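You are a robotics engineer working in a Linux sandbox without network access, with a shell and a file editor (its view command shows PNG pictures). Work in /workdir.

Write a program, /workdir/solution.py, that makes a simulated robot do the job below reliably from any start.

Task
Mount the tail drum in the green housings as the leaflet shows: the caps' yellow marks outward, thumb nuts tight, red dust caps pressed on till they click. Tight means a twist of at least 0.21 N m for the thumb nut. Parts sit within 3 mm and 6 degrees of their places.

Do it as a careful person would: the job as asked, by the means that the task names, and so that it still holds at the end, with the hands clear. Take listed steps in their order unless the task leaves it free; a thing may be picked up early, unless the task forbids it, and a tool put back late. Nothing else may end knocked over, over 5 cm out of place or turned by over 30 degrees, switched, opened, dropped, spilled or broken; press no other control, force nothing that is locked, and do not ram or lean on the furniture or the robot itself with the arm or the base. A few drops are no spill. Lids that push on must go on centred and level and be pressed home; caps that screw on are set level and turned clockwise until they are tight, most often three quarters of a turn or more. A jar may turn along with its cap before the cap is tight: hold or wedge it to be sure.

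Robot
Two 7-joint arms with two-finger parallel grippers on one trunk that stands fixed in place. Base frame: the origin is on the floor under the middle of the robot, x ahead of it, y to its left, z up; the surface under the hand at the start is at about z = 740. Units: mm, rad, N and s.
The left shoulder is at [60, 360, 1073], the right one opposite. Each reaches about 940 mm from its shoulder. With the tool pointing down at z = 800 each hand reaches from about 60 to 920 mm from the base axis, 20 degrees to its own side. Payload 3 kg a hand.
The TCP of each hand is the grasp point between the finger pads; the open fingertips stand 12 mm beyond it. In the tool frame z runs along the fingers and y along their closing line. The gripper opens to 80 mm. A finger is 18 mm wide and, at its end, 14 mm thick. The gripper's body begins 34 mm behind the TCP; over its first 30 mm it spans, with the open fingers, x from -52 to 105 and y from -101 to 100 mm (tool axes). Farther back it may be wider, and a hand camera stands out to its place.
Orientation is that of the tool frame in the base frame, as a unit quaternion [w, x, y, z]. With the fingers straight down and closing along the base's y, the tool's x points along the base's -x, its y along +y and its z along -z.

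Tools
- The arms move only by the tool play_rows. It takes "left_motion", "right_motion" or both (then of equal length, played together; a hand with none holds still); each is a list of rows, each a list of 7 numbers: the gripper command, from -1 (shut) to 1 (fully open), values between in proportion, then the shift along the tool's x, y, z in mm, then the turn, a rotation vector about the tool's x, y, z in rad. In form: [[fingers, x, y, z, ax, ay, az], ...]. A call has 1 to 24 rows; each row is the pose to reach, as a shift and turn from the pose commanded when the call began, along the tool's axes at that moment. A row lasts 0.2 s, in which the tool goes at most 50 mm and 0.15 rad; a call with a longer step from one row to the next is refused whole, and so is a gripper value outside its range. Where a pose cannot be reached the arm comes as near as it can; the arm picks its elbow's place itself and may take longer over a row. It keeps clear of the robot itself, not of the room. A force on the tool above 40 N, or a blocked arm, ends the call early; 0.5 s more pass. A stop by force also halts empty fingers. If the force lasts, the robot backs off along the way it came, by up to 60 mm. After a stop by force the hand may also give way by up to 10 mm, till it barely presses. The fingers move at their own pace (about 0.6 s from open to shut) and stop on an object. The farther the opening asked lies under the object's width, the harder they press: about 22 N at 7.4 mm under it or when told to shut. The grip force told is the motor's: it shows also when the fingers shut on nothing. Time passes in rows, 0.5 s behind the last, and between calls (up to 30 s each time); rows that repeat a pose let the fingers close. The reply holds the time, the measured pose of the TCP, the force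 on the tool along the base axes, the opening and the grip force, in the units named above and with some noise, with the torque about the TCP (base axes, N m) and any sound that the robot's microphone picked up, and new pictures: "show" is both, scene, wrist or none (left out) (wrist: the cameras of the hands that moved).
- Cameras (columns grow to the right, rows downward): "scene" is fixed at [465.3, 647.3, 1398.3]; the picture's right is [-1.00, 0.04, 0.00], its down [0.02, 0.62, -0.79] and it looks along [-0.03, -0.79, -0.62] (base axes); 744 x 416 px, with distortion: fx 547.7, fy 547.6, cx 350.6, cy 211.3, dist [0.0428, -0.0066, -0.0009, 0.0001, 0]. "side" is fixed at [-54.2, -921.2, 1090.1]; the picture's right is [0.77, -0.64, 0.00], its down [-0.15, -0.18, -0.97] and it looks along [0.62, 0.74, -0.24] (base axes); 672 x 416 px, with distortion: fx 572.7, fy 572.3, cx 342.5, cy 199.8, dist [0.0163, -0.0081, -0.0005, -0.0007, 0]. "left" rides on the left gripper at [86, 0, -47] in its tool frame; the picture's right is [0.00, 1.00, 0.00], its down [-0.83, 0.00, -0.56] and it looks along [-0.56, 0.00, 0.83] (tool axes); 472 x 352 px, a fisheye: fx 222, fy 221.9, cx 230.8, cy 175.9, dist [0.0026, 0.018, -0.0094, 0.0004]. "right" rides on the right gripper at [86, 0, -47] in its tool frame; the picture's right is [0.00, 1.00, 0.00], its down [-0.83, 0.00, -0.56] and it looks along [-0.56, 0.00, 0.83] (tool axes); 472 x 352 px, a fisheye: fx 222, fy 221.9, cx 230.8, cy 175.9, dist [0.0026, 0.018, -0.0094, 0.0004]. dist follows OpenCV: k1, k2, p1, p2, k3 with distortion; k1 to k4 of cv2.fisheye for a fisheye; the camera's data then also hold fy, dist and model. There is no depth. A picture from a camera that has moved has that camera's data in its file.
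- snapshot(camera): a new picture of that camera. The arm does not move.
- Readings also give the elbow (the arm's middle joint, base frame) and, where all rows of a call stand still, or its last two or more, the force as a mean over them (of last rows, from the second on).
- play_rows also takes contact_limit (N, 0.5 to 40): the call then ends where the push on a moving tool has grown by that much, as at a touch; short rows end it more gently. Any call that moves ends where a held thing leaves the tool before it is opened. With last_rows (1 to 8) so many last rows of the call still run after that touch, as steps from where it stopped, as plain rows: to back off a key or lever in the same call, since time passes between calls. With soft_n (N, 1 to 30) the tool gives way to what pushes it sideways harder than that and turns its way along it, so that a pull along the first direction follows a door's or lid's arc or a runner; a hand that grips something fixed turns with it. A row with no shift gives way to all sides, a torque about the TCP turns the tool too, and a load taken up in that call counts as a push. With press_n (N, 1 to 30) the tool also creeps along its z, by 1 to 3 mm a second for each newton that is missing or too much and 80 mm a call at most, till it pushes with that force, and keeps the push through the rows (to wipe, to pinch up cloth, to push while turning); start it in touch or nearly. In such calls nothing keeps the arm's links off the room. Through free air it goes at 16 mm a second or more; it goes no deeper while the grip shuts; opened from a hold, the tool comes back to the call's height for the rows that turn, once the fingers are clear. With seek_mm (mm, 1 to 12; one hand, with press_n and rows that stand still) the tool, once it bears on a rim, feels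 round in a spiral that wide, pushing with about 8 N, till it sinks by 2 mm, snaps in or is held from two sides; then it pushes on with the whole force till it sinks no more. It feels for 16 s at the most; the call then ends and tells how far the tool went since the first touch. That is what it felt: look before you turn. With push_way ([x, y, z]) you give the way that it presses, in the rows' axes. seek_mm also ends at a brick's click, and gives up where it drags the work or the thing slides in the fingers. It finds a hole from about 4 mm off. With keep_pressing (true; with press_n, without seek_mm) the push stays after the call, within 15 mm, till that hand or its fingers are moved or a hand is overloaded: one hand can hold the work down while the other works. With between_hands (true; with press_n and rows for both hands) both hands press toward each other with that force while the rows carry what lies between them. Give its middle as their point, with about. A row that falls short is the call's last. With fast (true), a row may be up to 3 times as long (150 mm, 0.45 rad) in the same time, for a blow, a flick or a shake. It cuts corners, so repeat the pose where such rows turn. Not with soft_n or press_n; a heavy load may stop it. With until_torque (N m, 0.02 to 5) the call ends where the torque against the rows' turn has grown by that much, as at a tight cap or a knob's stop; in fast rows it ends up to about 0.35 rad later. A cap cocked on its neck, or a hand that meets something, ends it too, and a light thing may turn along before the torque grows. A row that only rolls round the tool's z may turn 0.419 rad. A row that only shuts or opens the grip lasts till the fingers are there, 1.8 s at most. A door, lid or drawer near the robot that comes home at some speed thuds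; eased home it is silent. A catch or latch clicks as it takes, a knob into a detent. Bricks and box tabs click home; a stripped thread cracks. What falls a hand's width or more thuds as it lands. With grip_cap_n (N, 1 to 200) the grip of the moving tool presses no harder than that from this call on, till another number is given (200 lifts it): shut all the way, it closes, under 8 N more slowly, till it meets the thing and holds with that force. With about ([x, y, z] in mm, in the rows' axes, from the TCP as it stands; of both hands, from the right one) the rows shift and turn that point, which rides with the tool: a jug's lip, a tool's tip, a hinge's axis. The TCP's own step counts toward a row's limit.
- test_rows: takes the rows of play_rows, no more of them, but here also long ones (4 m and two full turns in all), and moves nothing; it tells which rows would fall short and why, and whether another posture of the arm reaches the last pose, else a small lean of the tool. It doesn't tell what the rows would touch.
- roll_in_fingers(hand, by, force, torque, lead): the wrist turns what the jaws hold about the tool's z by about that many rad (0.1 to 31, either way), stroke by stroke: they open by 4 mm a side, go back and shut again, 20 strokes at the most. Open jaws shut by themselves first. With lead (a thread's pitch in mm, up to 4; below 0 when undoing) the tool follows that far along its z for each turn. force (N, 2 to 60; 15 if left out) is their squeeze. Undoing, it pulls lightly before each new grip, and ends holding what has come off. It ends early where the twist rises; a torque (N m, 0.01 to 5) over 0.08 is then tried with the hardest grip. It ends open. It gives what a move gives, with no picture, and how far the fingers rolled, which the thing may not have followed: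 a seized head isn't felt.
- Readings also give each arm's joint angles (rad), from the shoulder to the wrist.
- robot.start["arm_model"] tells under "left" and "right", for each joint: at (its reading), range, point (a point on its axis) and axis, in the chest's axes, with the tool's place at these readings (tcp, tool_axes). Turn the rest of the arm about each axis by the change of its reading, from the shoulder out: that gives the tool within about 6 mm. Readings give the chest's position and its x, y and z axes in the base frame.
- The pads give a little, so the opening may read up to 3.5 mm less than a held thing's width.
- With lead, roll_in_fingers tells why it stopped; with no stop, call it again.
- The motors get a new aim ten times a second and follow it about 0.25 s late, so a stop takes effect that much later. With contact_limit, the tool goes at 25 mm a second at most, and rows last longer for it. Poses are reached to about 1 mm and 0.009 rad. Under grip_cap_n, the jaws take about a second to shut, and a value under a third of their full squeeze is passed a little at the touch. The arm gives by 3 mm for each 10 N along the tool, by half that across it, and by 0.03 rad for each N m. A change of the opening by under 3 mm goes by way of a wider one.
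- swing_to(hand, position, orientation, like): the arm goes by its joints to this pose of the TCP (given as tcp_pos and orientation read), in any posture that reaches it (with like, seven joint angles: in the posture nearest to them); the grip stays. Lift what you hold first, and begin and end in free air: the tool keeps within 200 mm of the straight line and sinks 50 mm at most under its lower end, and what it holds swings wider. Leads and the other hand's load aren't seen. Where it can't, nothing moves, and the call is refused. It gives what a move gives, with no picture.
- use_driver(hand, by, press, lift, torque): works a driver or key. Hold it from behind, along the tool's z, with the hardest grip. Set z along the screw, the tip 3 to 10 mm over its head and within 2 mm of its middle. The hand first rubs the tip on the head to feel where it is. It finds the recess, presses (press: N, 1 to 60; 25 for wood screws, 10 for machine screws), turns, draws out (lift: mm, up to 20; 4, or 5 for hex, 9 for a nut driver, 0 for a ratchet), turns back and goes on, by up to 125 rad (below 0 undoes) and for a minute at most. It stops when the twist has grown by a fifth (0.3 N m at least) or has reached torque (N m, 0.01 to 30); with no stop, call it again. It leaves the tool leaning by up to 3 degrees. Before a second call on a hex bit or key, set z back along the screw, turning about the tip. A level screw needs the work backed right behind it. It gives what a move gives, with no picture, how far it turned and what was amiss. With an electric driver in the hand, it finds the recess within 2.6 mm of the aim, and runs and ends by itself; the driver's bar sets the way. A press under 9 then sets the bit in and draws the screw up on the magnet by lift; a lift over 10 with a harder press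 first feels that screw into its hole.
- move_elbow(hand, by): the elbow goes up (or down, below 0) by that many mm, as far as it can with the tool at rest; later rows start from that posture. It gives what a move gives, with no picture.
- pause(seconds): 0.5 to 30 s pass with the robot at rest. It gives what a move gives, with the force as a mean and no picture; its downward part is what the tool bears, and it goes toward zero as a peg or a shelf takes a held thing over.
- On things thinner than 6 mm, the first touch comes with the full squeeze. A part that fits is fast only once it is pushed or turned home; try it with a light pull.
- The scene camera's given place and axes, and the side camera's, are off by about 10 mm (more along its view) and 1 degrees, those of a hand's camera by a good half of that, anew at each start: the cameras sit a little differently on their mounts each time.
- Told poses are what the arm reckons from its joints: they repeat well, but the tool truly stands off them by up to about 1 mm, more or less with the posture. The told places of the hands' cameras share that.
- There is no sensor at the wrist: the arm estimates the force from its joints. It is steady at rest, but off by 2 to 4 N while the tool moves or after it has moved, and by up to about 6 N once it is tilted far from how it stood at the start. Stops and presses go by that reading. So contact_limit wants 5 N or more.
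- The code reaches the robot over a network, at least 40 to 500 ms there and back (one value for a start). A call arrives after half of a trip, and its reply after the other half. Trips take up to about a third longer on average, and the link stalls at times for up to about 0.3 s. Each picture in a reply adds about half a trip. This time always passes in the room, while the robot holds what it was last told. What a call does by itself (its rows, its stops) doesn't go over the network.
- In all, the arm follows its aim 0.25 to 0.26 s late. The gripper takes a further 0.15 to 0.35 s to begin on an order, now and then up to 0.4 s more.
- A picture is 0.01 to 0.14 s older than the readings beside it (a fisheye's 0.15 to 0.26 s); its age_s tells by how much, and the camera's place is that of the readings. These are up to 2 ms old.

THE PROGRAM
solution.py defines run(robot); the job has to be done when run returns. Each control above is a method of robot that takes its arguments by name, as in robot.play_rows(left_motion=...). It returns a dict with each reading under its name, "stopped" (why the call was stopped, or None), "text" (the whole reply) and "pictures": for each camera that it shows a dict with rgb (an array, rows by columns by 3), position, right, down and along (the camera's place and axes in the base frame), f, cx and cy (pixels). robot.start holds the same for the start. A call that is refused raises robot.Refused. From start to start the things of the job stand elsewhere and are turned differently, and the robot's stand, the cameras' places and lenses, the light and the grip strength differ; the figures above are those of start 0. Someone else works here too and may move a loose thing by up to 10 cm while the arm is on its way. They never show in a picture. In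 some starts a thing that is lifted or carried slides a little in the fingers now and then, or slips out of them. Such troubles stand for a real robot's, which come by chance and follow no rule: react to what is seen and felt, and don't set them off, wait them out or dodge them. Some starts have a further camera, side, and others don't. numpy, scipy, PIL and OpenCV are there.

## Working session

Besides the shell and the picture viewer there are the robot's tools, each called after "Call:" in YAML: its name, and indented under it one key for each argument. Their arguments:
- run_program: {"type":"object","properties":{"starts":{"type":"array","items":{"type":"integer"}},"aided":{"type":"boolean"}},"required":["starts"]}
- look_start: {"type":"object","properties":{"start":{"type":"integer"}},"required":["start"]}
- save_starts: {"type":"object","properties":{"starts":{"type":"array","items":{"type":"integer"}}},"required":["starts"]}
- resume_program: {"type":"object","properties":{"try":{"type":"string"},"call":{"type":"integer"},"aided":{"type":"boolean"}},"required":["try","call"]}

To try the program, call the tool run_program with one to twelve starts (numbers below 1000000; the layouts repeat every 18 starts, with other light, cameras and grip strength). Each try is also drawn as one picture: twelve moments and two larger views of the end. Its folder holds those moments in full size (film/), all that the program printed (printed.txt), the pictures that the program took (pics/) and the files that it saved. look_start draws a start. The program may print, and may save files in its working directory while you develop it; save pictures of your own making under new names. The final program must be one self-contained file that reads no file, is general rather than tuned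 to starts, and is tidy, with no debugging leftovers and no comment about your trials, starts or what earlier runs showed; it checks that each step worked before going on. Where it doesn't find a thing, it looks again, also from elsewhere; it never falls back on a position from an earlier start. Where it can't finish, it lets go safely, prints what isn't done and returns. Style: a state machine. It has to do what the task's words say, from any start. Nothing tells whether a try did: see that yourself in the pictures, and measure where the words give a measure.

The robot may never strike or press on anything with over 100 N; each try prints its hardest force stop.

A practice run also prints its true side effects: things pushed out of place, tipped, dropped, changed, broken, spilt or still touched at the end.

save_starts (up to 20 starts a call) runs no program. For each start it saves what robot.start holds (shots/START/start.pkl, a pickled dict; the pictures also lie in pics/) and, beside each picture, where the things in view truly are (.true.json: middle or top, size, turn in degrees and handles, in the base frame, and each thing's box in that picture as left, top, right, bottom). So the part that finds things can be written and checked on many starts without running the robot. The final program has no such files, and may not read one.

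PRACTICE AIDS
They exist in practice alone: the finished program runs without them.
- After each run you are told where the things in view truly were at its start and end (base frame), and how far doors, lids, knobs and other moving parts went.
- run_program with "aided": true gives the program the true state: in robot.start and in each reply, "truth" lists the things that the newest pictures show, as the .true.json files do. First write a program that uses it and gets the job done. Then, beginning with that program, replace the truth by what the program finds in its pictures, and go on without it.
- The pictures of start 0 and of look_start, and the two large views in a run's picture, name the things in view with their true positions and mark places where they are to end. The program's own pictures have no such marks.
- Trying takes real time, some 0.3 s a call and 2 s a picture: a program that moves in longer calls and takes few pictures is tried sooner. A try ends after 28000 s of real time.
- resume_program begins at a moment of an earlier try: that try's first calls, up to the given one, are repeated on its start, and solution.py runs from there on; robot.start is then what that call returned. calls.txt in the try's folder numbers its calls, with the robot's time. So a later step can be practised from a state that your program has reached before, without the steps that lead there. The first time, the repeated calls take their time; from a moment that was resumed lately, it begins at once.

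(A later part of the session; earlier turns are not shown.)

```bash
cd /workdir && cat src/c_parts.py src/e_find.py
```

```text
# ---------------------------------------------------------------- the parts of the kit

AXIS_HEIGHT = 44.0                  # of the drum's axis and the housings' tops, over the bench
HOUSING_Y, STUD_X, STUD_TOP = 75.8, 46.0, 37.5
GROOVE_Y = 83.3
FLANGE, NIPPLE_TOP = 22.0, 45.5     # over the cap's foot


def base_shape():
    """The plate with both housings; the origin is the middle of the drum's axis, which is y."""
    shape, floor = Shape(), -38.0
    inner, outer = HOUSING_Y - 16, HOUSING_Y + 16
    shape.box([-70, -115, -AXIS_HEIGHT], [70, 115, floor])
    shape.line(*[[70 * a, 115 * b, floor] for a, b in ((1, 1), (1, -1), (-1, -1), (-1, 1), (1, 1))])
    outline = ((58, inner), (13.7, inner), (13.7, 64), (20.2, 64), (20.2, 79), (23.2, 79), (23.2, 87.6),
               (20.2, 87.6), (20.2, outer), (58, outer), (58, inner))
    for b in (-1, 1):
        shape.box([-58, b * inner, floor], [58, b * outer, -23.2])
        for radius, y in ((13.7, inner), (13.7, 64), (20.2, 79), (20.2, 87.6), (20.2, outer)):
            shape.arc([0, b * y, 0], radius, EX, -EZ, 0, np.pi)
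        for y in (inner, outer):
            shape.line([-58, b * y, 0], [-58, b * y, floor], [58, b * y, floor], [58, b * y, 0])
        for a in (-1, 1):
            shape.box([a * 20.2, b * inner, floor], [a * 58, b * outer, 0])
            shape.line(*[[a * x, b * y, 0] for x, y in outline])
            shape.line([a * 58, b * inner, floor], [a * 58, b * outer, floor])
            shape.cylinder(4, 0, STUD_TOP, 0.8, at=(a * STUD_X, b * HOUSING_Y), rims=(1,))
    return shape


def cap_shape():
    """A housing cap; the origin is the middle of its foot, the yellow marks are on its +y side."""
    shape, hump = Shape(), 31.0
    start = np.arcsin(FLANGE / hump)
    waist = hump * np.cos(start)
    for a in (-1, 1):
        shape.box([a * 20, -16, 0], [a * 58, 16, FLANGE]).arc([a * STUD_X, 0, FLANGE], 4.55)
        shape.line(*[[a * x, y, FLANGE] for x, y in ((waist, -16), (58, -16), (58, 16), (waist, 16), (waist, -16))])
        shape.line([a * 21, -16, 0], [a * 58, -16, 0], [a * 58, 16, 0], [a * 21, 16, 0])
        shape.line([a * 58, 11.5, FLANGE], [a * 25, 11.5, FLANGE], [a * 25, 16, FLANGE])
        shape.arc([0, a * 16, 0], hump, EX, EZ, start, np.pi - start)
        for y in (-16, 16):
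            shape.line([a * 58, y, 0], [a * 58, y, FLANGE])
    shape.box([-21, -16, 14], [21, 16, 22.5]).box([-13, -16, 20], [13, 16, 28.5])
    return shape.cylinder(3.1, 36, NIPPLE_TOP, 1, rims=(1,))


def hand_shape(opening):
    """The gripper in its tool's axes."""
    shape, gap = Shape(), opening / 2
    for side in (-1, 1):
        for thick, near, far, low, high in ((9, 0, 14, -10, 12), (9, 3, 19, -17, -9), (10, 8, 26, -25, -16),
                                            (12, 14, 32, -36, -24)):
            shape.box([-thick, side * (gap + near), low], [thick, side * (gap + far), high])
    return shape.box([-33, -101, -34], [33, 101, -110]).box([-52, -35, -34], [33, 35, -110])


CAMERA_BODY = Shape().box([30, -32, -34], [105, 32, -85])
BASE = base_shape()
LEAFLET = Shape().box([0, -212, 0], [120, 212, 300]).line([0, -212, 300], [0, -212, 0], [0, 212, 0], [0, 212, 300])
LEAFLET_LEAN = 28 * DEG
SIZES = {"drum": (28, 38.2), "shaft": (8, 78), "spacer": (13, 12.5), "bearing": (20, 7), "disc": (23, 4),
         "cap": (58, 16), "nut": (14, 7.5), "dust cap": (7, 8)}     # radius and half length
SHAPES = {
    "drum": Shape().cylinder(28, -38.2, 38.2, 2).ring(22.3, -38.2, 38.2).ring(8, -38.2, 38.2),
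    "shaft": Shape().cylinder(8, -78, 78, 1.4, rims=()).ring(8, -76, 76).ring(6.8, -78, 78),
    "spacer": Shape().cylinder(13, -12.5, 12.5, 1.2, rims=()).ring(13, -11.3, 11.3).ring(11.8, -12.5, 12.5)
    .ring(9.4, -12.5, 12.5),
    "bearing": Shape().cylinder(20, -7, 7, 0.75).ring(16.7, -7, 7).ring(11.35, -7, 7).ring(9.25, -7, 7),
    "disc": Shape().cylinder(22.7, -4, 4),
    "cap": cap_shape(),
    "nut": Shape().cylinder(14, -2.5, 7.5, 0.6).ring(4.45, 7.5).cylinder(8, -7.5, -2.5, rims=(0,)),
    "dust cap": Shape().cylinder(6.9, -8, 6).ring(3.3, -8).cylinder(4.5, 6, 8, rims=(1,)),
}


# ---------------------------------------------------------------- finding things

COUNTS = {"drum": 1, "shaft": 1, "spacer": 2, "bearing": 2, "disc": 2, "cap": 2, "nut": 4, "dust cap": 2}
TINTS = {"drum": "black", "shaft": "grey", "spacer": "brass", "bearing": "steel", "disc": "blue",
         "cap": "green", "nut": "brass", "dust cap": "red"}
# How a part can rest, as laid out or after a fall: the height of its origin, and its tilt from upright in degrees.
RESTS = {
    "drum": ((28, 90), (46.5, 90), (38.2, 0)),
    "shaft": ((28, 90), (8, 90)),
    "spacer": ((13, 90), (12.5, 0)),
    "bearing": ((20, 90), (7, 0)),
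    "disc": ((40, 90), (22.7, 90), (4, 0), (27, 0)),
    "cap": ((0, 0),),
    "nut": ((7.5, 0), (11, 41), (14, 90), (7.5, 180)),
    "dust cap": ((8, 0), (7, 90)),
}
STANDING = ("nut", "dust cap")
YAW_TRIES = {"spacer": 5, "bearing": 5, "nut": 10, "dust cap": 10}   # for parts whose outline hardly shows their yaw
CELL = 3.0
FAN = np.array([level(angle) for angle in np.arange(20) * np.pi / 10])


@dataclass(eq=False)
class Part:
    """A part of the kit where it was last seen; it is in doubt if it may have come to rest in another way."""
    kind: str
    pose: Pose
    merit: float = 1.0
    in_doubt: bool = False

    @property
    def shape(self):
        return SHAPES[self.kind]

    @property
    def tilt(self):
        return np.arccos(np.clip(self.pose.axis[2], -1, 1)) / DEG

    @property
    def upright(self):
        """Whether the part's axis is upright, either way up."""
        return abs(self.tilt - 90) > 60

    @property
    def round(self):
        """Whether the part is the same from all sides."""
        return self.upright and self.kind != "cap"

    @property
    def fallen(self):
        """Whether the part lies so that a hand from above cannot take it as it has to be mounted."""
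        return self.upright if self.kind in ("drum", "disc") else self.kind in STANDING and self.tilt > 30


def resting(spot, height, tilt, yaw):
    return Pose([spot[0], spot[1], BENCH + height], turn(yaw * EZ) @ turn(tilt * DEG * EY))


def floor_grid(centre, half):
    xs, ys = (c + np.arange(-h, h + 1, CELL) for c, h in zip(centre, half))
    return np.stack([*np.meshgrid(xs, ys, indexing="ij"), np.full((len(xs), len(ys)), BENCH)], -1)


def plan_view(views, points, tints):
    """The tints at the points as the views agree on them, the nearer views counting more."""
    total, weights = np.zeros((*points.shape[:-1], len(tints))), np.full(points.shape[:-1], 1e-3)
    for view in views:
        pixels = view.project(points)
        weight = sample(view.clear, pixels) * (250 / np.linalg.norm(points - view.pose.p, axis=-1).clip(200)) ** 4
        total += weight[..., None] * np.stack([sample(view.tints[tint], pixels) for tint in tints], -1)
        weights += weight
    return np.moveaxis(total / weights[..., None], -1, 0).astype(np.float32)


def best_views(views, point, count=4):
    """The nearest views that show this place."""
    around = point + np.array([[0, 0, 0], [12, 0, 0], [-12, 0, 0], [0, 12, 0], [0, -12, 0]])
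    showing = [view for view in views if sample(view.clear, view.project(around)).mean() > 0.7]
    showing.sort(key=lambda view: norm(view.pose.p - point))
    return [view for view in showing[:count] if norm(view.pose.p - point) < 1.6 * norm(showing[0].pose.p - point)]


def outline(pixels, margin):
    """Evenly spread points on the convex outline of each set of pixels, moved out by the margin."""
    corners = np.take_along_axis(pixels, (pixels @ FAN[:, :2].T).argmax(1)[..., None], 1) + margin * FAN[:, :2]
    corners = np.concatenate([corners, corners[:, :1]], 1)
    run = np.linalg.norm(np.diff(corners, axis=1, prepend=corners[:, :1]), axis=-1).cumsum(1)
    lanes = 2 * np.arange(len(pixels))[:, None]
    known, wanted = (run / run[:, -1:] + lanes).ravel(), np.arange(0.5, 40) / 40 + lanes
    return np.stack([np.interp(wanted, known, corners[..., k].ravel()) for k in (0, 1)], -1)


def colour_match(kind, poses, views):
    """For each pose: how much more of the part's colour lies in its outline than round it, and whether wood shows there."""
    points = np.array([pose(SHAPES[kind].core) for pose in poses])
    sums = np.zeros((5, len(poses)))
    for view in views:
        pixels = view.project(points)
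        around = outline(pixels, 1.5 + 3 * view.focal[0] / norm(view.pose.p - poses[0].p))
        inner, outer = sample(view.clear, pixels), sample(view.clear, around)
        own = view.tints[TINTS[kind]]
        sums += [(sample(own, pixels) * inner).sum(1), inner.sum(1), (sample(own, around) * outer).sum(1),
                 (sample(view.tints["wood"], around) * outer).sum(1), outer.sum(1)]
    return sums[0] / (sums[1] + 3) - sums[2] / (sums[4] + 1), ramp(sums[3] / (sums[4] + 1), 0, 0.3)


def has_yaw(kind, rest):
    return kind == "cap" or rest[1] % 180 > 0


def footprint_peaks(kind, rest, grid, views):
    """Places and yaws at which the part's footprint matches its colour in the plan view, the best first."""
    own = plan_view(views, grid + EZ * (rest[0] or FLANGE), [TINTS[kind]])[0]
    shape = SHAPES[kind]
    reach = CELL * (np.abs(shape.core).max() // CELL + 6)
    window = floor_grid((0, 0), (reach, reach)) + EZ * (rest[0] or FLANGE - 3)
    yaws, scores = np.arange(0, 180, 7.5) * DEG if has_yaw(kind, rest) else [0.0], []
    for yaw in yaws:
        gap = shape.gap(resting((0, 0), *rest, yaw).inv(window))
        inner, outer = ramp(gap, 1.5, -1.5), ramp(gap, 2, 5) * ramp(gap, 14, 11)
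        scores.append(cv2.filter2D(own, -1, (inner / inner.sum() - outer / outer.sum()).astype(np.float32)))
    score, turned = np.max(scores, 0), np.argmax(scores, 0)
    peaks = map(tuple, np.argwhere((score == ndimage.maximum_filter(score, 9)) & (score > 0.12)))
    return [(grid[peak], yaws[turned[peak]]) for peak in sorted(peaks, key=lambda peak: -score[peak])]


def slide_onto(kind, rest, spot, yaw, views):
    """The resting pose near this spot and yaw whose outline best holds the part's colour."""
    yaws = (0, -1, 1) if has_yaw(kind, rest) else (0,)
    moves = np.array(list(itertools.product((0, -1, 1), (0, -1, 1), yaws))) * [3, 3, 8 * DEG]
    state = np.array([spot[0], spot[1], yaw])
    for share in (1, 0.7, 0.5, 0.3):
        trials = state + moves * share
        poses = [resting(trial, *rest, trial[2]) for trial in trials]
        contrast, on_wood = colour_match(kind, poses, views)
        best = contrast.argmax()
        state = trials[best]
    return poses[best], contrast[best] * on_wood[best]


def marks_outward(pose, views):
    """The cap's pose, turned end for end if its yellow marks are on the other side."""
    strip = np.array([[x, 13.7, FLANGE] for x in (-54, -46, -38, -30, 30, 38, 46, 54)])
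    options = [pose, Pose(pose.p, pose.R @ turn(np.pi * EZ))]
    return max(options, key=lambda option: plan_view(views, option(strip), ["brass"]).mean())


def fit_resting(kind, guess, views, off=3.0):
    """Fits a part that rests at a known height."""
    if kind == "cap":
        guess = marks_outward(guess, views)
    swing = 0.01 if Part(kind, guess).round else 2.5 * off
    reaches = [reach for reach in (9, 7, 5, 4, 3, 2, 1.5, 1.5) if reach < 2 * off]
    return fit(SHAPES[kind], guess, views, [off, off, 0.4, 0.3, 0.3, swing], reaches=reaches)


def appraise(kind, guess, views, off=3.0):
    """The part as fitted near the guess, with a merit from its colour and its edges."""
    result = fit_resting(kind, guess, views, off)
    contrast, on_wood = colour_match(kind, [result.pose], views)
    return Part(kind, result.pose, float(np.sqrt(max(contrast[0], 0) * on_wood[0]) * result.support))


def find_parts(kind, views, centre, half, ignore=lambda spot: False):
    """Parts of one kind in a rectangle of the bench, the likeliest first."""
    grid, found = floor_grid(centre, half), []
    for rest in RESTS[kind]:
        trials = []
        for spot, yaw in [peak for peak in footprint_peaks(kind, rest, grid, views) if not ignore(peak[0])][:24]:
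            near = best_views(views, spot + EZ * rest[0])
            if near:
                trials.append((*slide_onto(kind, rest, spot, yaw, near), yaw, near))
        for pose, colour, yaw, near in sorted(trials, key=lambda trial: -trial[1])[:2 * COUNTS[kind] + 4]:
            if colour > 0.1:
                others = range(1, YAW_TRIES.get(kind, 1) * has_yaw(kind, rest))
                guesses = [pose] + [slide_onto(kind, rest, pose.p, yaw + k * 36 * DEG, near)[0] for k in others]
                guesses += [pose @ Pose(5 * end * EZ) for end in (-1, 1) if kind == "drum" and rest[1]]
                found += [appraise(kind, guess, near) for guess in guesses]
    return distinct(found)


def distinct(parts):
    """The parts without the poorer of any two that would fill the same room."""
    kept = []
    for part in sorted(parts, key=lambda part: -part.merit):
        points = part.pose(part.shape.core)
        if not any(np.mean(other.shape.gap(other.pose.inv(points)) < 3) > 0.2 for other in kept):
            kept.append(part)
    return kept


def best_pattern(views, grid, yaws, pattern):
    """The score and pose at which a pattern best matches the plan view; pattern(x, y) gives tints with their areas."""
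    window, best = floor_grid((0, 0), (261, 261)), (0, None)
    plans = plan_view(views, grid, [tint for tint, _ in pattern(0, 0)])
    for yaw in yaws:
        x, y, _ = np.moveaxis(window @ turn(yaw * EZ), -1, 0)
        score = np.prod([cv2.filter2D(plan, -1, area.astype(np.float32) / area.sum())
                         for plan, (_, area) in zip(plans, pattern(x, np.abs(y)))], 0)
        if score.max() > best[0]:
            best = score.max(), Pose(grid.reshape(-1, 3)[score.argmax()], turn(yaw * EZ))
    return best


def find_base(views):
    """The base plate with its two housings, its y toward the robot's left."""
    score, place = best_pattern(views, floor_grid((550, 0), (400, 500)) + EZ * (AXIS_HEIGHT - 8), np.arange(-88, 90, 4) * DEG,
                                lambda x, y: [("green", (abs(x) < 58) & (abs(y - HOUSING_Y) < 16)), ("grey", (abs(x) < 45) & (y < 35))])
    if score < 0.3:
        return None
    near = best_views(views, place.p, 6)
    return fit(BASE, place.shifted(8 * EZ), near, [6, 6, 0.5, 0.2, 0.2, 4], reaches=(8, 6, 4, 3, 2, 1.5))


def find_leaflet(views, base):
    """The pose of the leaflet that stands behind the base, or None."""
    def foot(x, y):
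        return [("grey", (abs(x - 18) < 15) & (y < 205)), ("wood", (abs(x + 18) < 15) & (y < 205)),
                ("wood", (abs(x - 12) < 12) & (abs(y - 238) < 14))]
    score, place = best_pattern(views, floor_grid(base.p[:2] + [200, 0], (160, 400)), np.arange(-30, 31, 2) * DEG, foot)
    if score < 0.15:
        return None
    return fit(LEAFLET, place @ Pose(R=turn(LEAFLET_LEAN * EY)), views, [8, 12, 0.3, 0.1, 0.5, 2], place.R,
               reaches=(8, 6, 4, 3, 2)).pose
```

```bash
cd /workdir && cat src/d_calib.py src/f_arm.py
```

```text
# ---------------------------------------------------------------- how a camera really sits

GRAIN_CELL = 0.7


def wood_grain(view, grid):
    """The bench's fine pattern as seen from above, and where the view shows bare wood."""
    pixels = view.project(grid)
    rgb = sample(view.rgb, pixels, cv2.INTER_CUBIC).clip(0) + 1
    grey, soft = rgb.sum(2), cv2.GaussianBlur(rgb, (0, 0), 2)
    fine = cv2.GaussianBlur(grey, (0, 0), 1.0) / cv2.GaussianBlur(grey, (0, 0), 4) - 1
    red, yellow = soft[..., 0] / soft[..., 1], soft[..., 1] / soft[..., 2]
    bare = (red > 1.05) & (red < 1.8) & (yellow > 1.2) & (yellow < 2.6) & (np.abs(fine) < 0.08)
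    bare &= view.inside(pixels) & (np.linalg.norm(grid - view.pose.p, axis=-1) < 280)
    bare = cv2.erode(bare.astype(np.uint8), np.ones((7, 7)))
    return fine * bare, bare


def match_peak(scores):
    """The place of a clear peak in a map of scores, from the map's middle, or None."""
    _, top, _, (x, y) = cv2.minMaxLoc(scores)
    if top < 0.55 or min(x, y) == 0 or max(x, y) == len(scores) - 1:
        return None
    s = scores[y - 1:y + 2, x - 1:x + 2]
    mixed = (s[0, 0] + s[2, 2] - s[0, 2] - s[2, 0]) / 4
    curvature = [[s[1, 0] + s[1, 2] - 2 * top, mixed], [mixed, s[0, 1] + s[2, 1] - 2 * top]]
    fine = np.linalg.lstsq(curvature, [(s[1, 0] - s[1, 2]) / 2, (s[0, 1] - s[2, 1]) / 2], rcond=None)[0]
    return None if np.abs(fine).max() > 1 else np.array([x, y]) - len(scores) // 2 + fine


def grain_tracks(views, centre, reach):
    """Patches of wood that several views show: lists of (view number, ray)."""
    cells, half = 520, 16
    steps = (np.arange(cells) - cells / 2) * GRAIN_CELL
    grid = np.stack([*np.meshgrid(centre[0] + steps, centre[1] + steps), np.full((cells, cells), BENCH)], -1)
    grains, bares = zip(*[wood_grain(view, grid) for view in views])
    whole = [cv2.boxFilter(bare.astype(np.float32), -1, (2 * half + 1,) * 2) > 0.97 for bare in bares]
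    wide, tracks = half + reach, []
    for y, x in itertools.product(range(wide + 1, cells - wide - 1, 22), repeat=2):
        seeing = sorted((k for k in range(len(views)) if whole[k][y, x]),
                        key=lambda k: norm(views[k].pose.p - grid[y, x]))
        spots = [(k, grid[y, x]) for k in seeing[:1]]
        for k in seeing[1:]:
            patch = grains[seeing[0]][y - half:y + half + 1, x - half:x + half + 1]
            around = grains[k][y - wide:y + wide + 1, x - wide:x + wide + 1]
            shift = match_peak(cv2.matchTemplate(around, patch, cv2.TM_CCOEFF_NORMED))
            if shift is not None:
                spots.append((k, grid[y, x] + GRAIN_CELL * np.append(shift, 0)))
        if len(spots) > 1:
            tracks.append([(k, views[k].rays(views[k].project(spot))) for k, spot in spots])
    return tracks


def mount_error(views, centre):
    """The camera's true pose in its told one, from how the wood moves between views, or None."""
    scale, guess = np.repeat([1, 0.01], 3), np.zeros(6)
    for reach, jitter in ((30, False), (8, False), (4, True)):
        tracks = grain_tracks(views, centre, reach)
        if len(tracks) < 25:
            return None
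        track = np.array([n for n, spots in enumerate(tracks) for _ in spots])
        source = np.array([k for spots in tracks for k, _ in spots])
        rays = np.array([ray for spots in tracks for _, ray in spots])

        def misfit(x):
            spots, nearness = np.zeros((len(rays), 2)), np.zeros((len(rays), 1))
            for k, view in enumerate(views):
                camera = view.told @ Pose().nudged(x[:6] * scale)
                if jitter:
                    camera = camera.nudged(x[6 * k + 6:6 * k + 12] * scale)
                hits = on_plane(camera, rays[source == k], BENCH)
                spots[source == k] = hits[:, :2]
                nearness[source == k] = 200 / np.linalg.norm(hits - camera.p, axis=1, keepdims=True)
            means = np.stack([np.bincount(track, column) for column in spots.T], 1) / np.bincount(track)[:, None]
            return np.concatenate([((spots - means[track]) * nearness / (0.15 if jitter else 0.4)).ravel(),
                                   x[:6] / np.repeat([8, 1.5], 3),
                                   (x[6:].reshape(-1, 6) / np.repeat([0.3, 0.15], 3)).ravel()])

        start = np.concatenate([guess, np.zeros(6 * len(views) * jitter)])
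        best = least_squares(misfit, start, loss="cauchy" if jitter else "soft_l1", f_scale=1.5, max_nfev=30)
        guess = best.x[:6]
        error = Pose().nudged(guess * scale)
        for view in views:
            view.pose = view.told @ error
    well_seen = np.sum(np.bincount(source) >= 10) >= 4
    return error if well_seen and np.median(np.abs(best.fun[:2 * len(rays)])) < 1.5 else None


# ---------------------------------------------------------------- the arms

DOWN = np.diag([-1.0, 1.0, -1.0])
CRUISE = BENCH + 170        # height of the tool between places
HOVER = 70.0                # how far back from a grasp the hand looks at it
PLAY = 4.5                  # between an open finger and what it is to take
TOUCH = 7.0                 # the push that counts as a touch, in N
FULL_STRETCH, CRAMPED = 716.0, 178.0    # the limits of the way from the shoulder to the wrist
UPRIGHT_POSTURE = [0.0, -0.2, 0.0, 2.4, 0.0, 1.0, -0.5]
HAND_BODY = np.vstack([hand_shape(40.0).cloud[::23], CAMERA_BODY.cloud[::11], Shape().cylinder(50, -230, -110).cloud[::47]])


class Trouble(Exception):
    """A step did not work out."""


def down(yaw, pitch=0.0, roll=0.0):
    """A tool pointing down; with no yaw its camera is on the robot's side."""
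    return turn(yaw * EZ) @ turn(pitch * EY) @ turn(roll * EX) @ DOWN


def between(start, goal, step=45.0, angle=0.14):
    """Poses on the straight way to the goal, one for each row."""
    shift, spin = goal.p - start.p, rotvec_of(goal.R @ start.R.T)
    count = int(max(norm(shift) / step, norm(spin) / angle)) + 1
    return [start.nudged(np.concatenate([shift, spin]) * k / count) for k in range(1, count + 1)]


class Link:
    """The line to the robot, and its latest reply."""

    def __init__(self, robot):
        self.robot, self.reply, self.sounds = robot, robot.start, ""
        self.arms, self.leaflet = [Arm(self, side) for side in HANDS], None

    @property
    def snapped(self):
        return "snap" in self.sounds or "click" in self.sounds

    def ask(self, control, **arguments):
        try:
            return getattr(self.robot, control)(**arguments)
        except self.robot.Refused as refusal:
            raise Trouble(f"the robot refused a call: {refusal}") from None

    def call(self, control, **arguments):
        self.reply = self.ask(control, **arguments)
        self.sounds += " ".join(line for line in self.reply["text"].splitlines() if line.startswith("heard"))
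        return self.reply

    def play(self, paths, look=False, **options):
        """Takes each arm through its poses, together; gives the arms' views at the end if asked."""
        count = max(map(len, paths.values())) + 2 * look
        paths = {arm: path + path[-1:] * (count - len(path)) for arm, path in paths.items()}
        origins = {arm: arm.pose for arm in paths}
        for first in range(0, count, 24):
            motions = {f"{arm.side}_motion": arm.rows(origins[arm], path[first:first + 24])
                       for arm, path in paths.items()}
            show = {"show": "wrist"} if look and first + 24 >= count else {}
            self.call("play_rows", **motions, **show, **options)
            for arm in self.arms:
                arm.mind_load()
            if self.reply["stopped"] and not options:
                raise Trouble(f"a move was {self.reply['stopped']}")
            if self.reply["stopped"]:
                break
            origins = {arm: path[first:first + 24][-1] for arm, path in paths.items()}
        return [arm.look() for arm in paths] if look else None


class Arm:
    """One arm with its gripper and camera."""

    def __init__(self, link, side):
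        self.link, self.side = link, side
        self.sign = 1 if side == "left" else -1
        chest = Pose(link.reply["chest position"], np.array(link.reply["chest axes"]).T)
        self.shoulder = chest([60, 360 * self.sign, 0])
        self.home = Pose([380, 450 * self.sign, BENCH + 270], down(-20 * DEG * self.sign))
        self.grip, self.held, self.held_width, self.ready_to_mount = 1.0, None, 0.0, False
        self.mounts, self.camera_error = [], Pose()
        self.sighting = None, None

    def reading(self, name):
        return self.link.reply[f"{self.side}_{name}"]

    @property
    def told(self):
        return Pose(self.reading("tcp_pos"), Rotation.from_quat(np.roll(self.reading("orientation"), -1)).as_matrix())

    @property
    def pose(self):
        """The tool's pose; a picture's camera pose tells it more steadily than the joints do."""
        reply, view = self.sighting
        return view.tool if reply is self.link.reply else self.told

    @property
    def width(self):
        return self.reading("gripper_width")

    @property
    def mount(self):
        """The camera's told pose in the tool's axes."""
        turns = Rotation.from_matrix([mount.R for mount in self.mounts])
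        return Pose(np.mean([mount.p for mount in self.mounts], 0), turns.mean().as_matrix())

    def look(self):
        """The view from where the hand is now."""
        reply = self.link.reply
        if self.sighting[0] is not reply:
            pictures = reply.get("pictures") or {}
            if self.side not in pictures:
                pictures = self.link.ask("snapshot", camera=self.side)["pictures"]
            view = View(pictures[self.side])
            if len(self.mounts) < 24:
                self.mounts.append(self.told.inv @ view.told)
            view.pose, view.tool = view.told @ self.camera_error, view.told @ self.mount.inv
            view.screens = [(hand_shape(self.width), view.tool)]
            if self.held:
                view.screens.append((self.held.shape, view.tool @ self.held.pose))
            self.sighting = reply, view
        return self.sighting[1]

    def rows(self, origin, poses):
        steps = [origin.inv @ pose for pose in poses]
        return [[float(x) for x in (self.grip, *step.p, *rotvec_of(step.R))] for step in steps]

    def spare_yaw(self, tool):
        """The tool's yaw, counted from the middle of the range that the wrist has at this place."""
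        return wrap(heading(-tool.R[:, 0]) - heading(tool.p - self.shoulder) + self.sign * 45 * DEG)

    def wrist(self, tool):
        """Where the wrist must be for this tool pose, as seen from the shoulder."""
        flange = tool([0, 0, -207]) - self.shoulder
        return flange - 88 * unit(flange - flange @ tool.axis * tool.axis)

    def stretch(self, tool):
        return norm(self.wrist(tool))

    def elbow_room(self, tool):
        return norm(self.wrist(tool)[:2])

    def reaches(self, tool):
        return self.stretch(tool) < FULL_STRETCH and self.elbow_room(tool) > CRAMPED and abs(self.spare_yaw(tool)) < 155 * DEG

    def strain(self, tool):
        """A cost for a grasp near an end of the arm's reach or its wrist's range, the other arm or the leaflet."""
        poses = [tool, tool @ Pose(-HOVER * EZ)]
        if not all(map(self.reaches, poses)):
            return np.inf
        from_other_shoulder = norm((self.wrist(tool) + 720 * self.sign * EY)[:2])
        return (3 * ramp(max(map(self.stretch, poses)), 670, FULL_STRETCH)
                + 3 * ramp(min(map(self.elbow_room, poses)), 220, CRAMPED) + (self.spare_yaw(tool) / 2) ** 2
                + 4 * ramp(-self.sign * poses[1].p[1], 180, 330) + 6 * ramp(from_other_shoulder, 260, 200)
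                + max(0, 12 - self.leaflet_gap(poses)))

    def nearest(self, tool):
        """This tool pose, drawn toward the shoulder or away from it until it is within easy reach."""
        outward = 5 * unit((tool.p - self.shoulder) * [1, 1, 0])
        while self.stretch(tool) > FULL_STRETCH - 20:
            tool = tool.shifted(-outward)
        while self.elbow_room(tool) < CRAMPED + 50:
            tool = tool.shifted(outward)
        return tool

    def way(self, start, goal, step=45.0):
        """Poses on a straight line to the goal, turning the way round that the wrist allows."""
        yaws = [heading(-tool.R[:, 0]) for tool in (start, goal)]
        wound = self.sign * (self.reading("joint angles")[6] + 45 * DEG)
        swing = (self.spare_yaw(goal) - wound - wrap(self.spare_yaw(start) - wound)
                 + wrap(heading(goal.p - self.shoulder) - heading(start.p - self.shoulder)))
        first, last = (turn(-yaw * EZ) @ tool.R for yaw, tool in zip(yaws, (start, goal)))
        lean = rotvec_of(last @ first.T)
        count = int(max(norm(goal.p - start.p) / step, (abs(swing) + norm(lean)) / 0.14)) + 1
        return [Pose(start.p + (goal.p - start.p) * share, turn((yaws[0] + swing * share) * EZ) @ turn(lean * share) @ first)
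                for share in np.arange(1, count + 1) / count]

    def leaflet_gap(self, tools):
        """How near the hand comes to the leaflet in these poses."""
        leaflet = self.link.leaflet
        return min(LEAFLET.gap((leaflet.inv @ tool)(HAND_BODY)).min() for tool in tools) if leaflet else np.inf

    def route(self, goal, height=CRUISE, step=45.0):
        """Poses that go up to a safe height, across and down to the goal; higher if the leaflet is in the way."""
        start = self.pose
        for top in height + np.array([0, 40, 80, 120]):
            rise, above = (tool.shifted(EZ * max(0, top - tool.p[2])) for tool in (start, goal))
            across = self.way(rise, above, step)
            if self.leaflet_gap(across) > min(20, self.leaflet_gap([rise, above]) - 3):
                break
        return between(start, rise, step) * int(top > start.p[2]) + across + between(above, goal, step) * int(top > goal.p[2])

    def can_go(self, path):
        """Whether the robot finds this way clear of its joints' ends and of itself."""
        rows = np.array(self.rows(self.pose, path[::-(len(path) // 24 + 1)][::-1]))
        for before, spin in zip(rows[:, 4:], rows[1:, 4:]):
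            if norm(spin - before) > np.pi:
                spin -= 2 * np.pi * unit(spin)
        return "every row is in reach" in self.link.ask("test_rows", **{f"{self.side}_motion": rows.tolist()})["text"]

    def swing(self, goal, posture):
        """Goes to the goal by the joints and ends in about this posture, if the robot finds a way."""
        orientation = np.roll(Rotation.from_matrix(goal.R).as_quat(), 1)
        with suppress(Trouble):
            self.link.call("swing_to", hand=self.side, position=goal.p.tolist(), orientation=orientation.tolist(),
                           like=[float(angle) for angle in posture])
        self.mind_load()

    def unwind(self):
        """Sets the elbow upright again, up in free air, once the first and third joints have crept round."""
        joints = self.reading("joint angles")
        if abs(joints[0] - joints[2]) > 1.1 and self.pose.axis[2] < -0.85 and not self.bears_drum:
            self.rise(CRUISE + 50)
            self.swing(self.pose, [*UPRIGHT_POSTURE[:6], joints[6]])

    def plan(self, goal, height=CRUISE, step=45.0, onward=()):
        """A route that the arm can follow, if need be from a fresh posture at home, or None."""
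        self.unwind()
        while True:
            for top in (height, height - 35):
                path = self.route(goal, top, step)
                if self.can_go(path + list(onward)):
                    return path
            if self.bears_drum or self.pose.near(self.home, 5, 3):
                return None
            self.play(self.route(self.home, min(height, max(self.pose.p[2], height - 35))))
            self.swing(self.home, UPRIGHT_POSTURE)
            if not self.pose.near(self.home, 5, 3):
                return None

    def play(self, path, look=False, **options):
        views = self.link.play({self: path}, look, **options)
        return views[0] if look else None

    def move(self, goal, step=45.0, look=False, **options):
        return self.play(between(self.pose, goal, step), look, **options)

    def travel(self, goal, height=CRUISE, look=False, step=45.0):
        view = self.play(self.plan(goal, height, step) or self.route(goal, height, step), look)
        if not self.pose.near(goal, 10, 6):
            raise Trouble(f"the {self.side} hand did not get to where it was sent")
        return view

    def rise(self, height=CRUISE):
        """Lifts the tool straight up out of the work."""
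        if self.pose.p[2] < height - 5:
            self.move(self.pose.shifted((height - self.pose.p[2]) * EZ), step=25)

    def feel(self, goal, force=TOUCH, look=False, slack=3.0):
        """Moves slowly to the goal, but no farther than to a push of this force.

        The force is only estimated, so a stop well short of the goal counts when it comes twice at the same place.
        """
        left = np.inf
        while True:
            view = self.move(goal, 5, look, contact_limit=force)
            was, left = left, norm(goal.p - self.pose.p)
            if not self.link.reply["stopped"] or left < slack or was - left < 1.5:
                return view
            self.move(self.pose.shifted(3 * unit(self.pose.p - goal.p)))

    def set_opening(self, opening):
        self.grip = float(np.clip(opening / 40 - 1, -1, 1))

    def fingers(self, opening, look=False):
        """Opens or shuts the fingers with the tool at rest."""
        self.set_opening(opening)
        return self.play([self.pose] * 2, look)

    def holds(self, kind):
        return bool(self.held) and self.held.kind == kind

    @property
    def bears_drum(self):
        """Whether it holds the drum as it is to be mounted, with whatever is on it."""
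        return self.holds("drum") and self.ready_to_mount

    def take_up(self, part, to_mount):
        """Notes that the fingers hold this part; its pose is in the tool's axes."""
        self.held, self.held_width, self.ready_to_mount = part, self.width, to_mount

    def let_go(self, play=PLAY):
        self.held = None
        self.fingers(self.width + 1 + 2 * play)

    def mind_load(self):
        if self.held and self.width < self.held_width - 4:
            kind, self.held = self.held.kind, None
            with suppress(Trouble):
                self.fingers(self.held_width + 2 * PLAY)
            raise Trouble(f"the {kind} slipped out of the fingers")

    def check_hold(self, view, screens=()):
        """The held part's pose in the tool's axes as this view shows it, allowing for a slide in the fingers.

        One picture tells little about depth, so a small part is taken to slide only toward the fingertips.
        """
        held, tool = self.held, view.tool
        view.screens = view.screens[:1]
        best = fit(held.shape, tool @ held.pose, [view], [0.4, 0.6, 0.4, 0.1, 0.5, 0.1], tool.R, screens, (3, 2, 1.5, 1.5))
        if best.support < 0.85 * held.merit:
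            spread = [2.5 if max(SIZES[held.kind]) > 30 else 0.3, 0.6, 2.5, 0.1, 5, 0.1]
            guesses = [tool @ held.pose.nudged(np.array([0, 0, drop, 0, tilt * DEG, 0]))
                       for drop in (-3, 0, 3, 6, 9) for tilt in (0, -8, 8, -16, 16)]
            slid = max((fit(held.shape, guess, [view], spread, tool.R, screens) for guess in guesses),
                       key=lambda result: result.support)
            if slid.support > best.support + 0.1:
                best, held.pose = slid, tool.inv @ slid.pose
            held.merit = max(best.support, 0.5)
        view.screens.append((held.shape, best.pose))
        return tool.inv @ best.pose
```

```bash
cd /workdir && cat src/g_bench.py
```

```text
# ---------------------------------------------------------------- what lies on the bench, and how to take it

TRAY_FLOOR = 4.0
CLUTTER_HEIGHT = 60.0       # what is assumed of things on the bench that belong to other jobs
RINGS = ("spacer", "bearing")
# How far over a part's origin the TCP may be, the best first: across a lying part, by its faces, round an upright one.
ACROSS = {"drum": (2, 6), "shaft": (2, 6), "spacer": (1, 7), "bearing": (0, 5.5), "nut": (2,), "dust cap": (2,)}
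BY_FACES = {"spacer": (4, 13), "bearing": (8, 19), "disc": (26,), "nut": (8, 13), "dust cap": (6,)}
UPRIGHT = {"drum": (20, 30), "spacer": (10,), "bearing": (0,), "disc": (0,), "cap": (28, 32), "nut": (8.5, 12), "dust cap": (6, 11)}
LEAN_BACK, LEAN_OVER = -22 * DEG, 40 * DEG      # how far a hand at the bench can lean toward its camera and away from it
# The cardboard trays look like the bench. Each runs from under its part toward the robot's left.
TRAYS = {
    "shaft": Shape().box([-26, -95, 0], [26, 210, TRAY_FLOOR]).box([-24, -66, 0], [24, -50, 30])
    .box([-24, 50, 0], [24, 66, 30]).box([-26, 125, 0], [26, 195, 30]),
    "disc": Shape().box([-28, -12, 0], [28, 122, TRAY_FLOOR]).box([-20, -9, 0], [20, 9, 32])
    .box([-20, 36, 0], [20, 58, 30]).box([-15, 90, 0], [15, 112, 24]),
}


@lru_cache
def hand_points(opening):
    """Points on the fingers and on the underside of the hand."""
    cloud = np.vstack([hand_shape(opening).cloud, CAMERA_BODY.cloud])
    return cloud[cloud[:, 2] > -34.5][::2]


@dataclass
class Grasp:
    """A way to take a part: the tool's pose, the part's width between the pads, and how awkward it is."""
    arm: Arm
    part: Part
    tool: Pose
    width: float
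    cost: float
    to_mount: bool

    @property
    def opening(self):
        return min(80.0, self.width + 2 * PLAY)


def ways_to_hold(part, to_mount):
    """Sets of yaws and of leans (pitch, roll, cost) for the tool, each with the part's width and the TCP's heights over it."""
    kind, (radius, half) = part.kind, SIZES[part.kind]
    along, opposite, all_round = heading(part.pose.axis), np.array([0, np.pi]), np.arange(0, 360, 15) * DEG
    pitches = [(pitch * DEG, 0, 2 * abs(pitch) * DEG) for pitch in (0, -22, -12, 12, 22)]
    rolls = [(0, roll * DEG, 2 * abs(roll) * DEG) for roll in (-20, -10, 10, 20)]
    leans = pitches[:1] if to_mount else pitches
    if part.fallen and to_mount:
        return
    if kind == "cap":
        yield heading(part.pose.R[:, 0]) + opposite, leans, 2 * half, UPRIGHT[kind]
    elif part.upright:
        yield all_round, [(LEAN_BACK / 2, 0, 0), (0, 0, 1)] if part.fallen else leans, 2 * radius, UPRIGHT[kind]
    elif part.fallen:
        for yaw, pitch in ((along + np.pi, LEAN_BACK), (along, LEAN_OVER)):
            yield [yaw], [(pitch, 0, abs(pitch)), (0, 0, 4)], 2 * radius, ACROSS[kind]
            yield [yaw + np.pi / 2], [(0, 0, 5)], 2 * half, BY_FACES[kind]
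    else:
        if kind in ACROSS:
            yield along + opposite, leans + rolls, 2 * radius, ACROSS[kind]
        if kind == "disc" or (kind in BY_FACES and not to_mount):
            yield along + np.pi / 2 + opposite, pitches, 2 * half, BY_FACES[kind]


def holds(part, to_mount):
    """Tool poses for a part, with its width and a small cost; only some hold it as it has to be mounted."""
    floor = min(part.pose(part.shape.cloud)[:, 2].min(), BENCH + TRAY_FLOOR)
    for yaws, leans, width, heights in ways_to_hold(part, to_mount):
        for yaw, height, (pitch, roll, cost) in itertools.product(yaws, heights, leans):
            R = down(yaw, pitch, roll)
            tool = Pose(part.pose.p - height * (R if part.kind == "disc" else down(yaw, 0, roll))[:, 2], R)
            dip = max(floor, BENCH) + 2.5 - tool(hand_points(width + 2 * PLAY))[:, 2].min()
            if dip <= 0 or not roll:
                lifted = max(dip - 8, 0) * (not part.fallen)
                yield tool.shifted(max(dip, 0) * EZ), width, cost + 0.15 * (height - heights[0]) + lifted


class Bench:
    """The base, the parts that are mounted on it, and the loose things round it."""

    def __init__(self, base):
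        self.base = base
        self.mounted = set()        # the seats that are filled
        self.unchecked = None       # the arm and the seat of a part that has been let go but not yet seen there
        self.loose, self.trays, self.views, self.leaflet, self.clutter = [], [], [], None, None
        self.first_views, self.first_parts = [], []
        self.failed = []            # arms and tool poses with which a part could not be taken

    def level_base(self):
        self.base = Pose([*self.base.p[:2], BENCH + AXIS_HEIGHT], turn(heading(self.base.R[:, 0]) * EZ))

    def lying(self, kind):
        return [part for part in self.loose if part.kind == kind]

    def on_seats(self, but=None):
        return [(SHAPES[seat.kind], self.base @ seat.pose) for seat in self.mounted if seat != but]

    def on_base(self, spot):
        return bool((np.abs(self.base.inv(spot)[:2]) < [70, 115]).all())

    def is_decoy(self, part):
        """Whether this likeness of a part was there at the first look without being one of the kit."""
        views = best_views(self.first_views, part.pose.p)
        if not views or any(norm(part.pose.p - pose.p) < 40 for pose in self.first_parts):
            return False
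        return appraise(part.kind, part.pose, views).merit > 0.55 * part.merit

    def candidates(self, kind, views, centre, half):
        return [part for part in find_parts(kind, views, centre, half, self.on_base)
                if part.merit > 0.12 and not self.is_decoy(part)]

    def take_stock(self, views, wanted):
        """Finds loose parts anew; wanted tells the kinds, and how many of each there should be.

        An earlier sighting counts half, for a part that these views happen to miss.
        """
        self.views = (list(views) + self.views)[:8]
        others = [part for part in self.loose if part.kind not in wanted]
        earlier = [Part(part.kind, part.pose, min(part.merit, 0.6) / 2) for part in self.loose if part.kind in wanted]
        found = distinct(others + earlier + [part for kind in wanted if wanted[kind] > 0 for part in
                                             self.candidates(kind, views, self.base.p[:2] - [20, 0], (335, 500))])
        found = [part for kind in wanted for part in [part for part in found if part.kind == kind][:wanted[kind]]]
        for part in found:
            self.note_tray(part)
        found = [self.settled(part, views) for part in found]
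        for part in found:
            part.in_doubt = part.fallen or bool(self.loose) and all(norm(part.pose.p - old.pose.p) > 4 for old in self.loose)
        if not self.first_views and len(found) == sum(COUNTS.values()):
            self.first_views, self.first_parts = self.views, [part.pose for part in found]
        self.loose = others + found
        self.note_clutter()

    def settled(self, part, views):
        """The part as it fits best on the bench or, if it is close to one, on a tray's floor."""
        foot, near = part.pose.p * [1, 1, 0] + BENCH * EZ, best_views(views, part.pose.p)
        if not near or part.kind in ("drum", *TRAYS) or all(tray.gap(place.inv(foot)) > 15 for tray, place in self.trays):
            return part
        ray = near[0].pose.p - part.pose.p
        raised = appraise(part.kind, part.pose.shifted(TRAY_FLOOR * ray / ray[2]), near)
        return raised if raised.merit > part.merit else part

    def remember(self, views):
        """Keeps the latest close views beside those of the survey."""
        self.views = self.views[:8] + (self.views[8:] + views)[-6:]

    def find_again(self, part, views):
        """The part as found within a hand's breadth of where it was, or None."""
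        self.remember(views)
        others = [other for other in self.loose if other is not part]
        found = [self.settled(seen, views) for seen in self.candidates(part.kind, views, part.pose.p[:2], (150, 150))
                 if all(norm(seen.pose.p - other.pose.p) > 10 for other in others)]
        best = max(found + [appraise(part.kind, part.pose, views)], key=lambda seen: seen.merit)
        return best if best.merit > 0.2 else None

    def note_tray(self, part):
        if part.kind in TRAYS and part.pose.p[2] > BENCH + 25 and not part.upright:
            leftward = heading(part.pose.axis * np.sign(part.pose.axis[1]))
            place = Pose([*part.pose.p[:2], BENCH], turn((leftward - np.pi / 2) * EZ))
            self.trays = [tray for tray in self.trays if norm(tray[1].p - place.p) > 30] + [(TRAYS[part.kind], place)]

    def note_clutter(self):
        """Maps what else stands on the bench: the places amid the wood behind which no picture shows any."""
        grid = floor_grid(self.base.p[:2], (330, 690))[::2, ::2] + 45 * EZ
        free = np.max([sample(view.bare_wood, view.project(grid)) for view in self.views], 0) > 0.5
        patches = ndimage.label(free)[0]
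        top = ndimage.binary_closing(patches == np.bincount(patches[free], minlength=1).argmax(), np.ones((15, 15)))
        spots = grid[ndimage.binary_opening(top & ~free)]
        if self.leaflet:
            spots = spots[LEAFLET.gap(self.leaflet.inv(spots)) > 90]
        self.clutter = None
        self.clutter = cKDTree(spots[self.room(spots) > 42, :2])

    def room(self, points, but=()):
        """How far each point is from the nearest known thing, up to 60 mm."""
        gaps = np.full(len(points), 60.0)
        if self.clutter is not None:
            beside = self.clutter.query(points[:, :2], distance_upper_bound=70)[0] - 8
            gaps = np.minimum(gaps, np.maximum(beside, points[:, 2] - BENCH - CLUTTER_HEIGHT))
        loose = [(part.shape, part.pose) for part in self.loose if part not in but]
        fixed = [(BASE, self.base)] + [(LEAFLET, self.leaflet)] * bool(self.leaflet)
        for shape, pose in fixed + self.on_seats() + self.trays + loose:
            local = pose.inv(points)
            near = ((local > shape.bounds[0] - 60) & (local < shape.bounds[1] + 60)).all(1)
            gaps[near] = np.minimum(gaps[near], shape.gap(local[near]))
        return gaps

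    def misses(self, arm, tool):
        """A cost for the failed tries that had this hand about where this tool pose has it."""
        return sum(2.5 * (other.near(tool, 20, 8) + other.near(tool, 20, 35)) for who, other in self.failed if who is arm)

    def hemmed_in(self, grasp):
        """Whether the part has been missed twice and the fingers have no room round it."""
        missed = sum(norm(tool.p - grasp.part.pose.p) < 45 for _, tool in self.failed)
        return missed >= 2 and self.room(grasp.tool(hand_points(grasp.opening)), [grasp.part]).min() < 3

    def way_out(self, part):
        """The level direction in which there is the most bare bench beside a part."""
        def bare(way):
            spots = part.pose.p * [1, 1, 0] + BENCH * EZ + np.outer([20, 40, 60], way)
            return self.room(spots + 8 * EZ, [part]).sum() + 40 * plan_view(self.views, spots, ["wood"]).sum()
        return max(FAN, key=bare)

    def awkwardness(self, arm, tool, opening, but=()):
        """Zero for a tool pose with room and reach to spare, above 5 where the hand would touch something."""
        strain = arm.strain(tool)
        return strain if np.isinf(strain) else strain + max(0, 6 - self.room(tool(hand_points(opening)), but).min())

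    def grasps(self, parts, arms, to_mount=True, gone=()):
        """All the ways for these arms to take one of these parts, the best first, as if some things were gone."""
        grasps = [Grasp(arm, part, *hold, to_mount) for part in parts for arm in arms for hold in holds(part, to_mount)]
        for grasp in grasps:
            grasp.cost += (self.awkwardness(grasp.arm, grasp.tool, grasp.opening, [grasp.part, *gone])
                           + self.misses(grasp.arm, grasp.tool) + 0.7 * arms.index(grasp.arm))
        return sorted((grasp for grasp in grasps if np.isfinite(grasp.cost)), key=lambda grasp: grasp.cost)

    def free_spots(self, radius, arms):
        """Places of bare bench for a thing of this radius that all these arms reach, the best for the last arm first."""
        spots = floor_grid(self.base.p[:2] - [50, 0], (210, 400))[::4, ::4].reshape(-1, 3)
        spots = spots[[all(250 < arm.stretch(Pose(spot + 20 * EZ, DOWN)) < 680 and arm.sign * spot[1] > -260 for arm in arms)
                       for spot in spots]]
        ring = np.array([level(angle) * (radius + out) for angle in np.arange(12) * 30 * DEG for out in (-10, 10, 25)])
        wood = plan_view(self.views, spots[:, None] + ring, ["wood"])[0].mean(1)
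        score = (np.minimum(self.room(spots + 2 * EZ) - radius, 30) + 0.4 * self.room(spots + 70 * EZ)
                 + 60 * wood - 0.05 * np.abs(spots[:, 1] - self.base.p[1] - 240 * arms[-1].sign))
        return spots[np.argsort(-score)]
```

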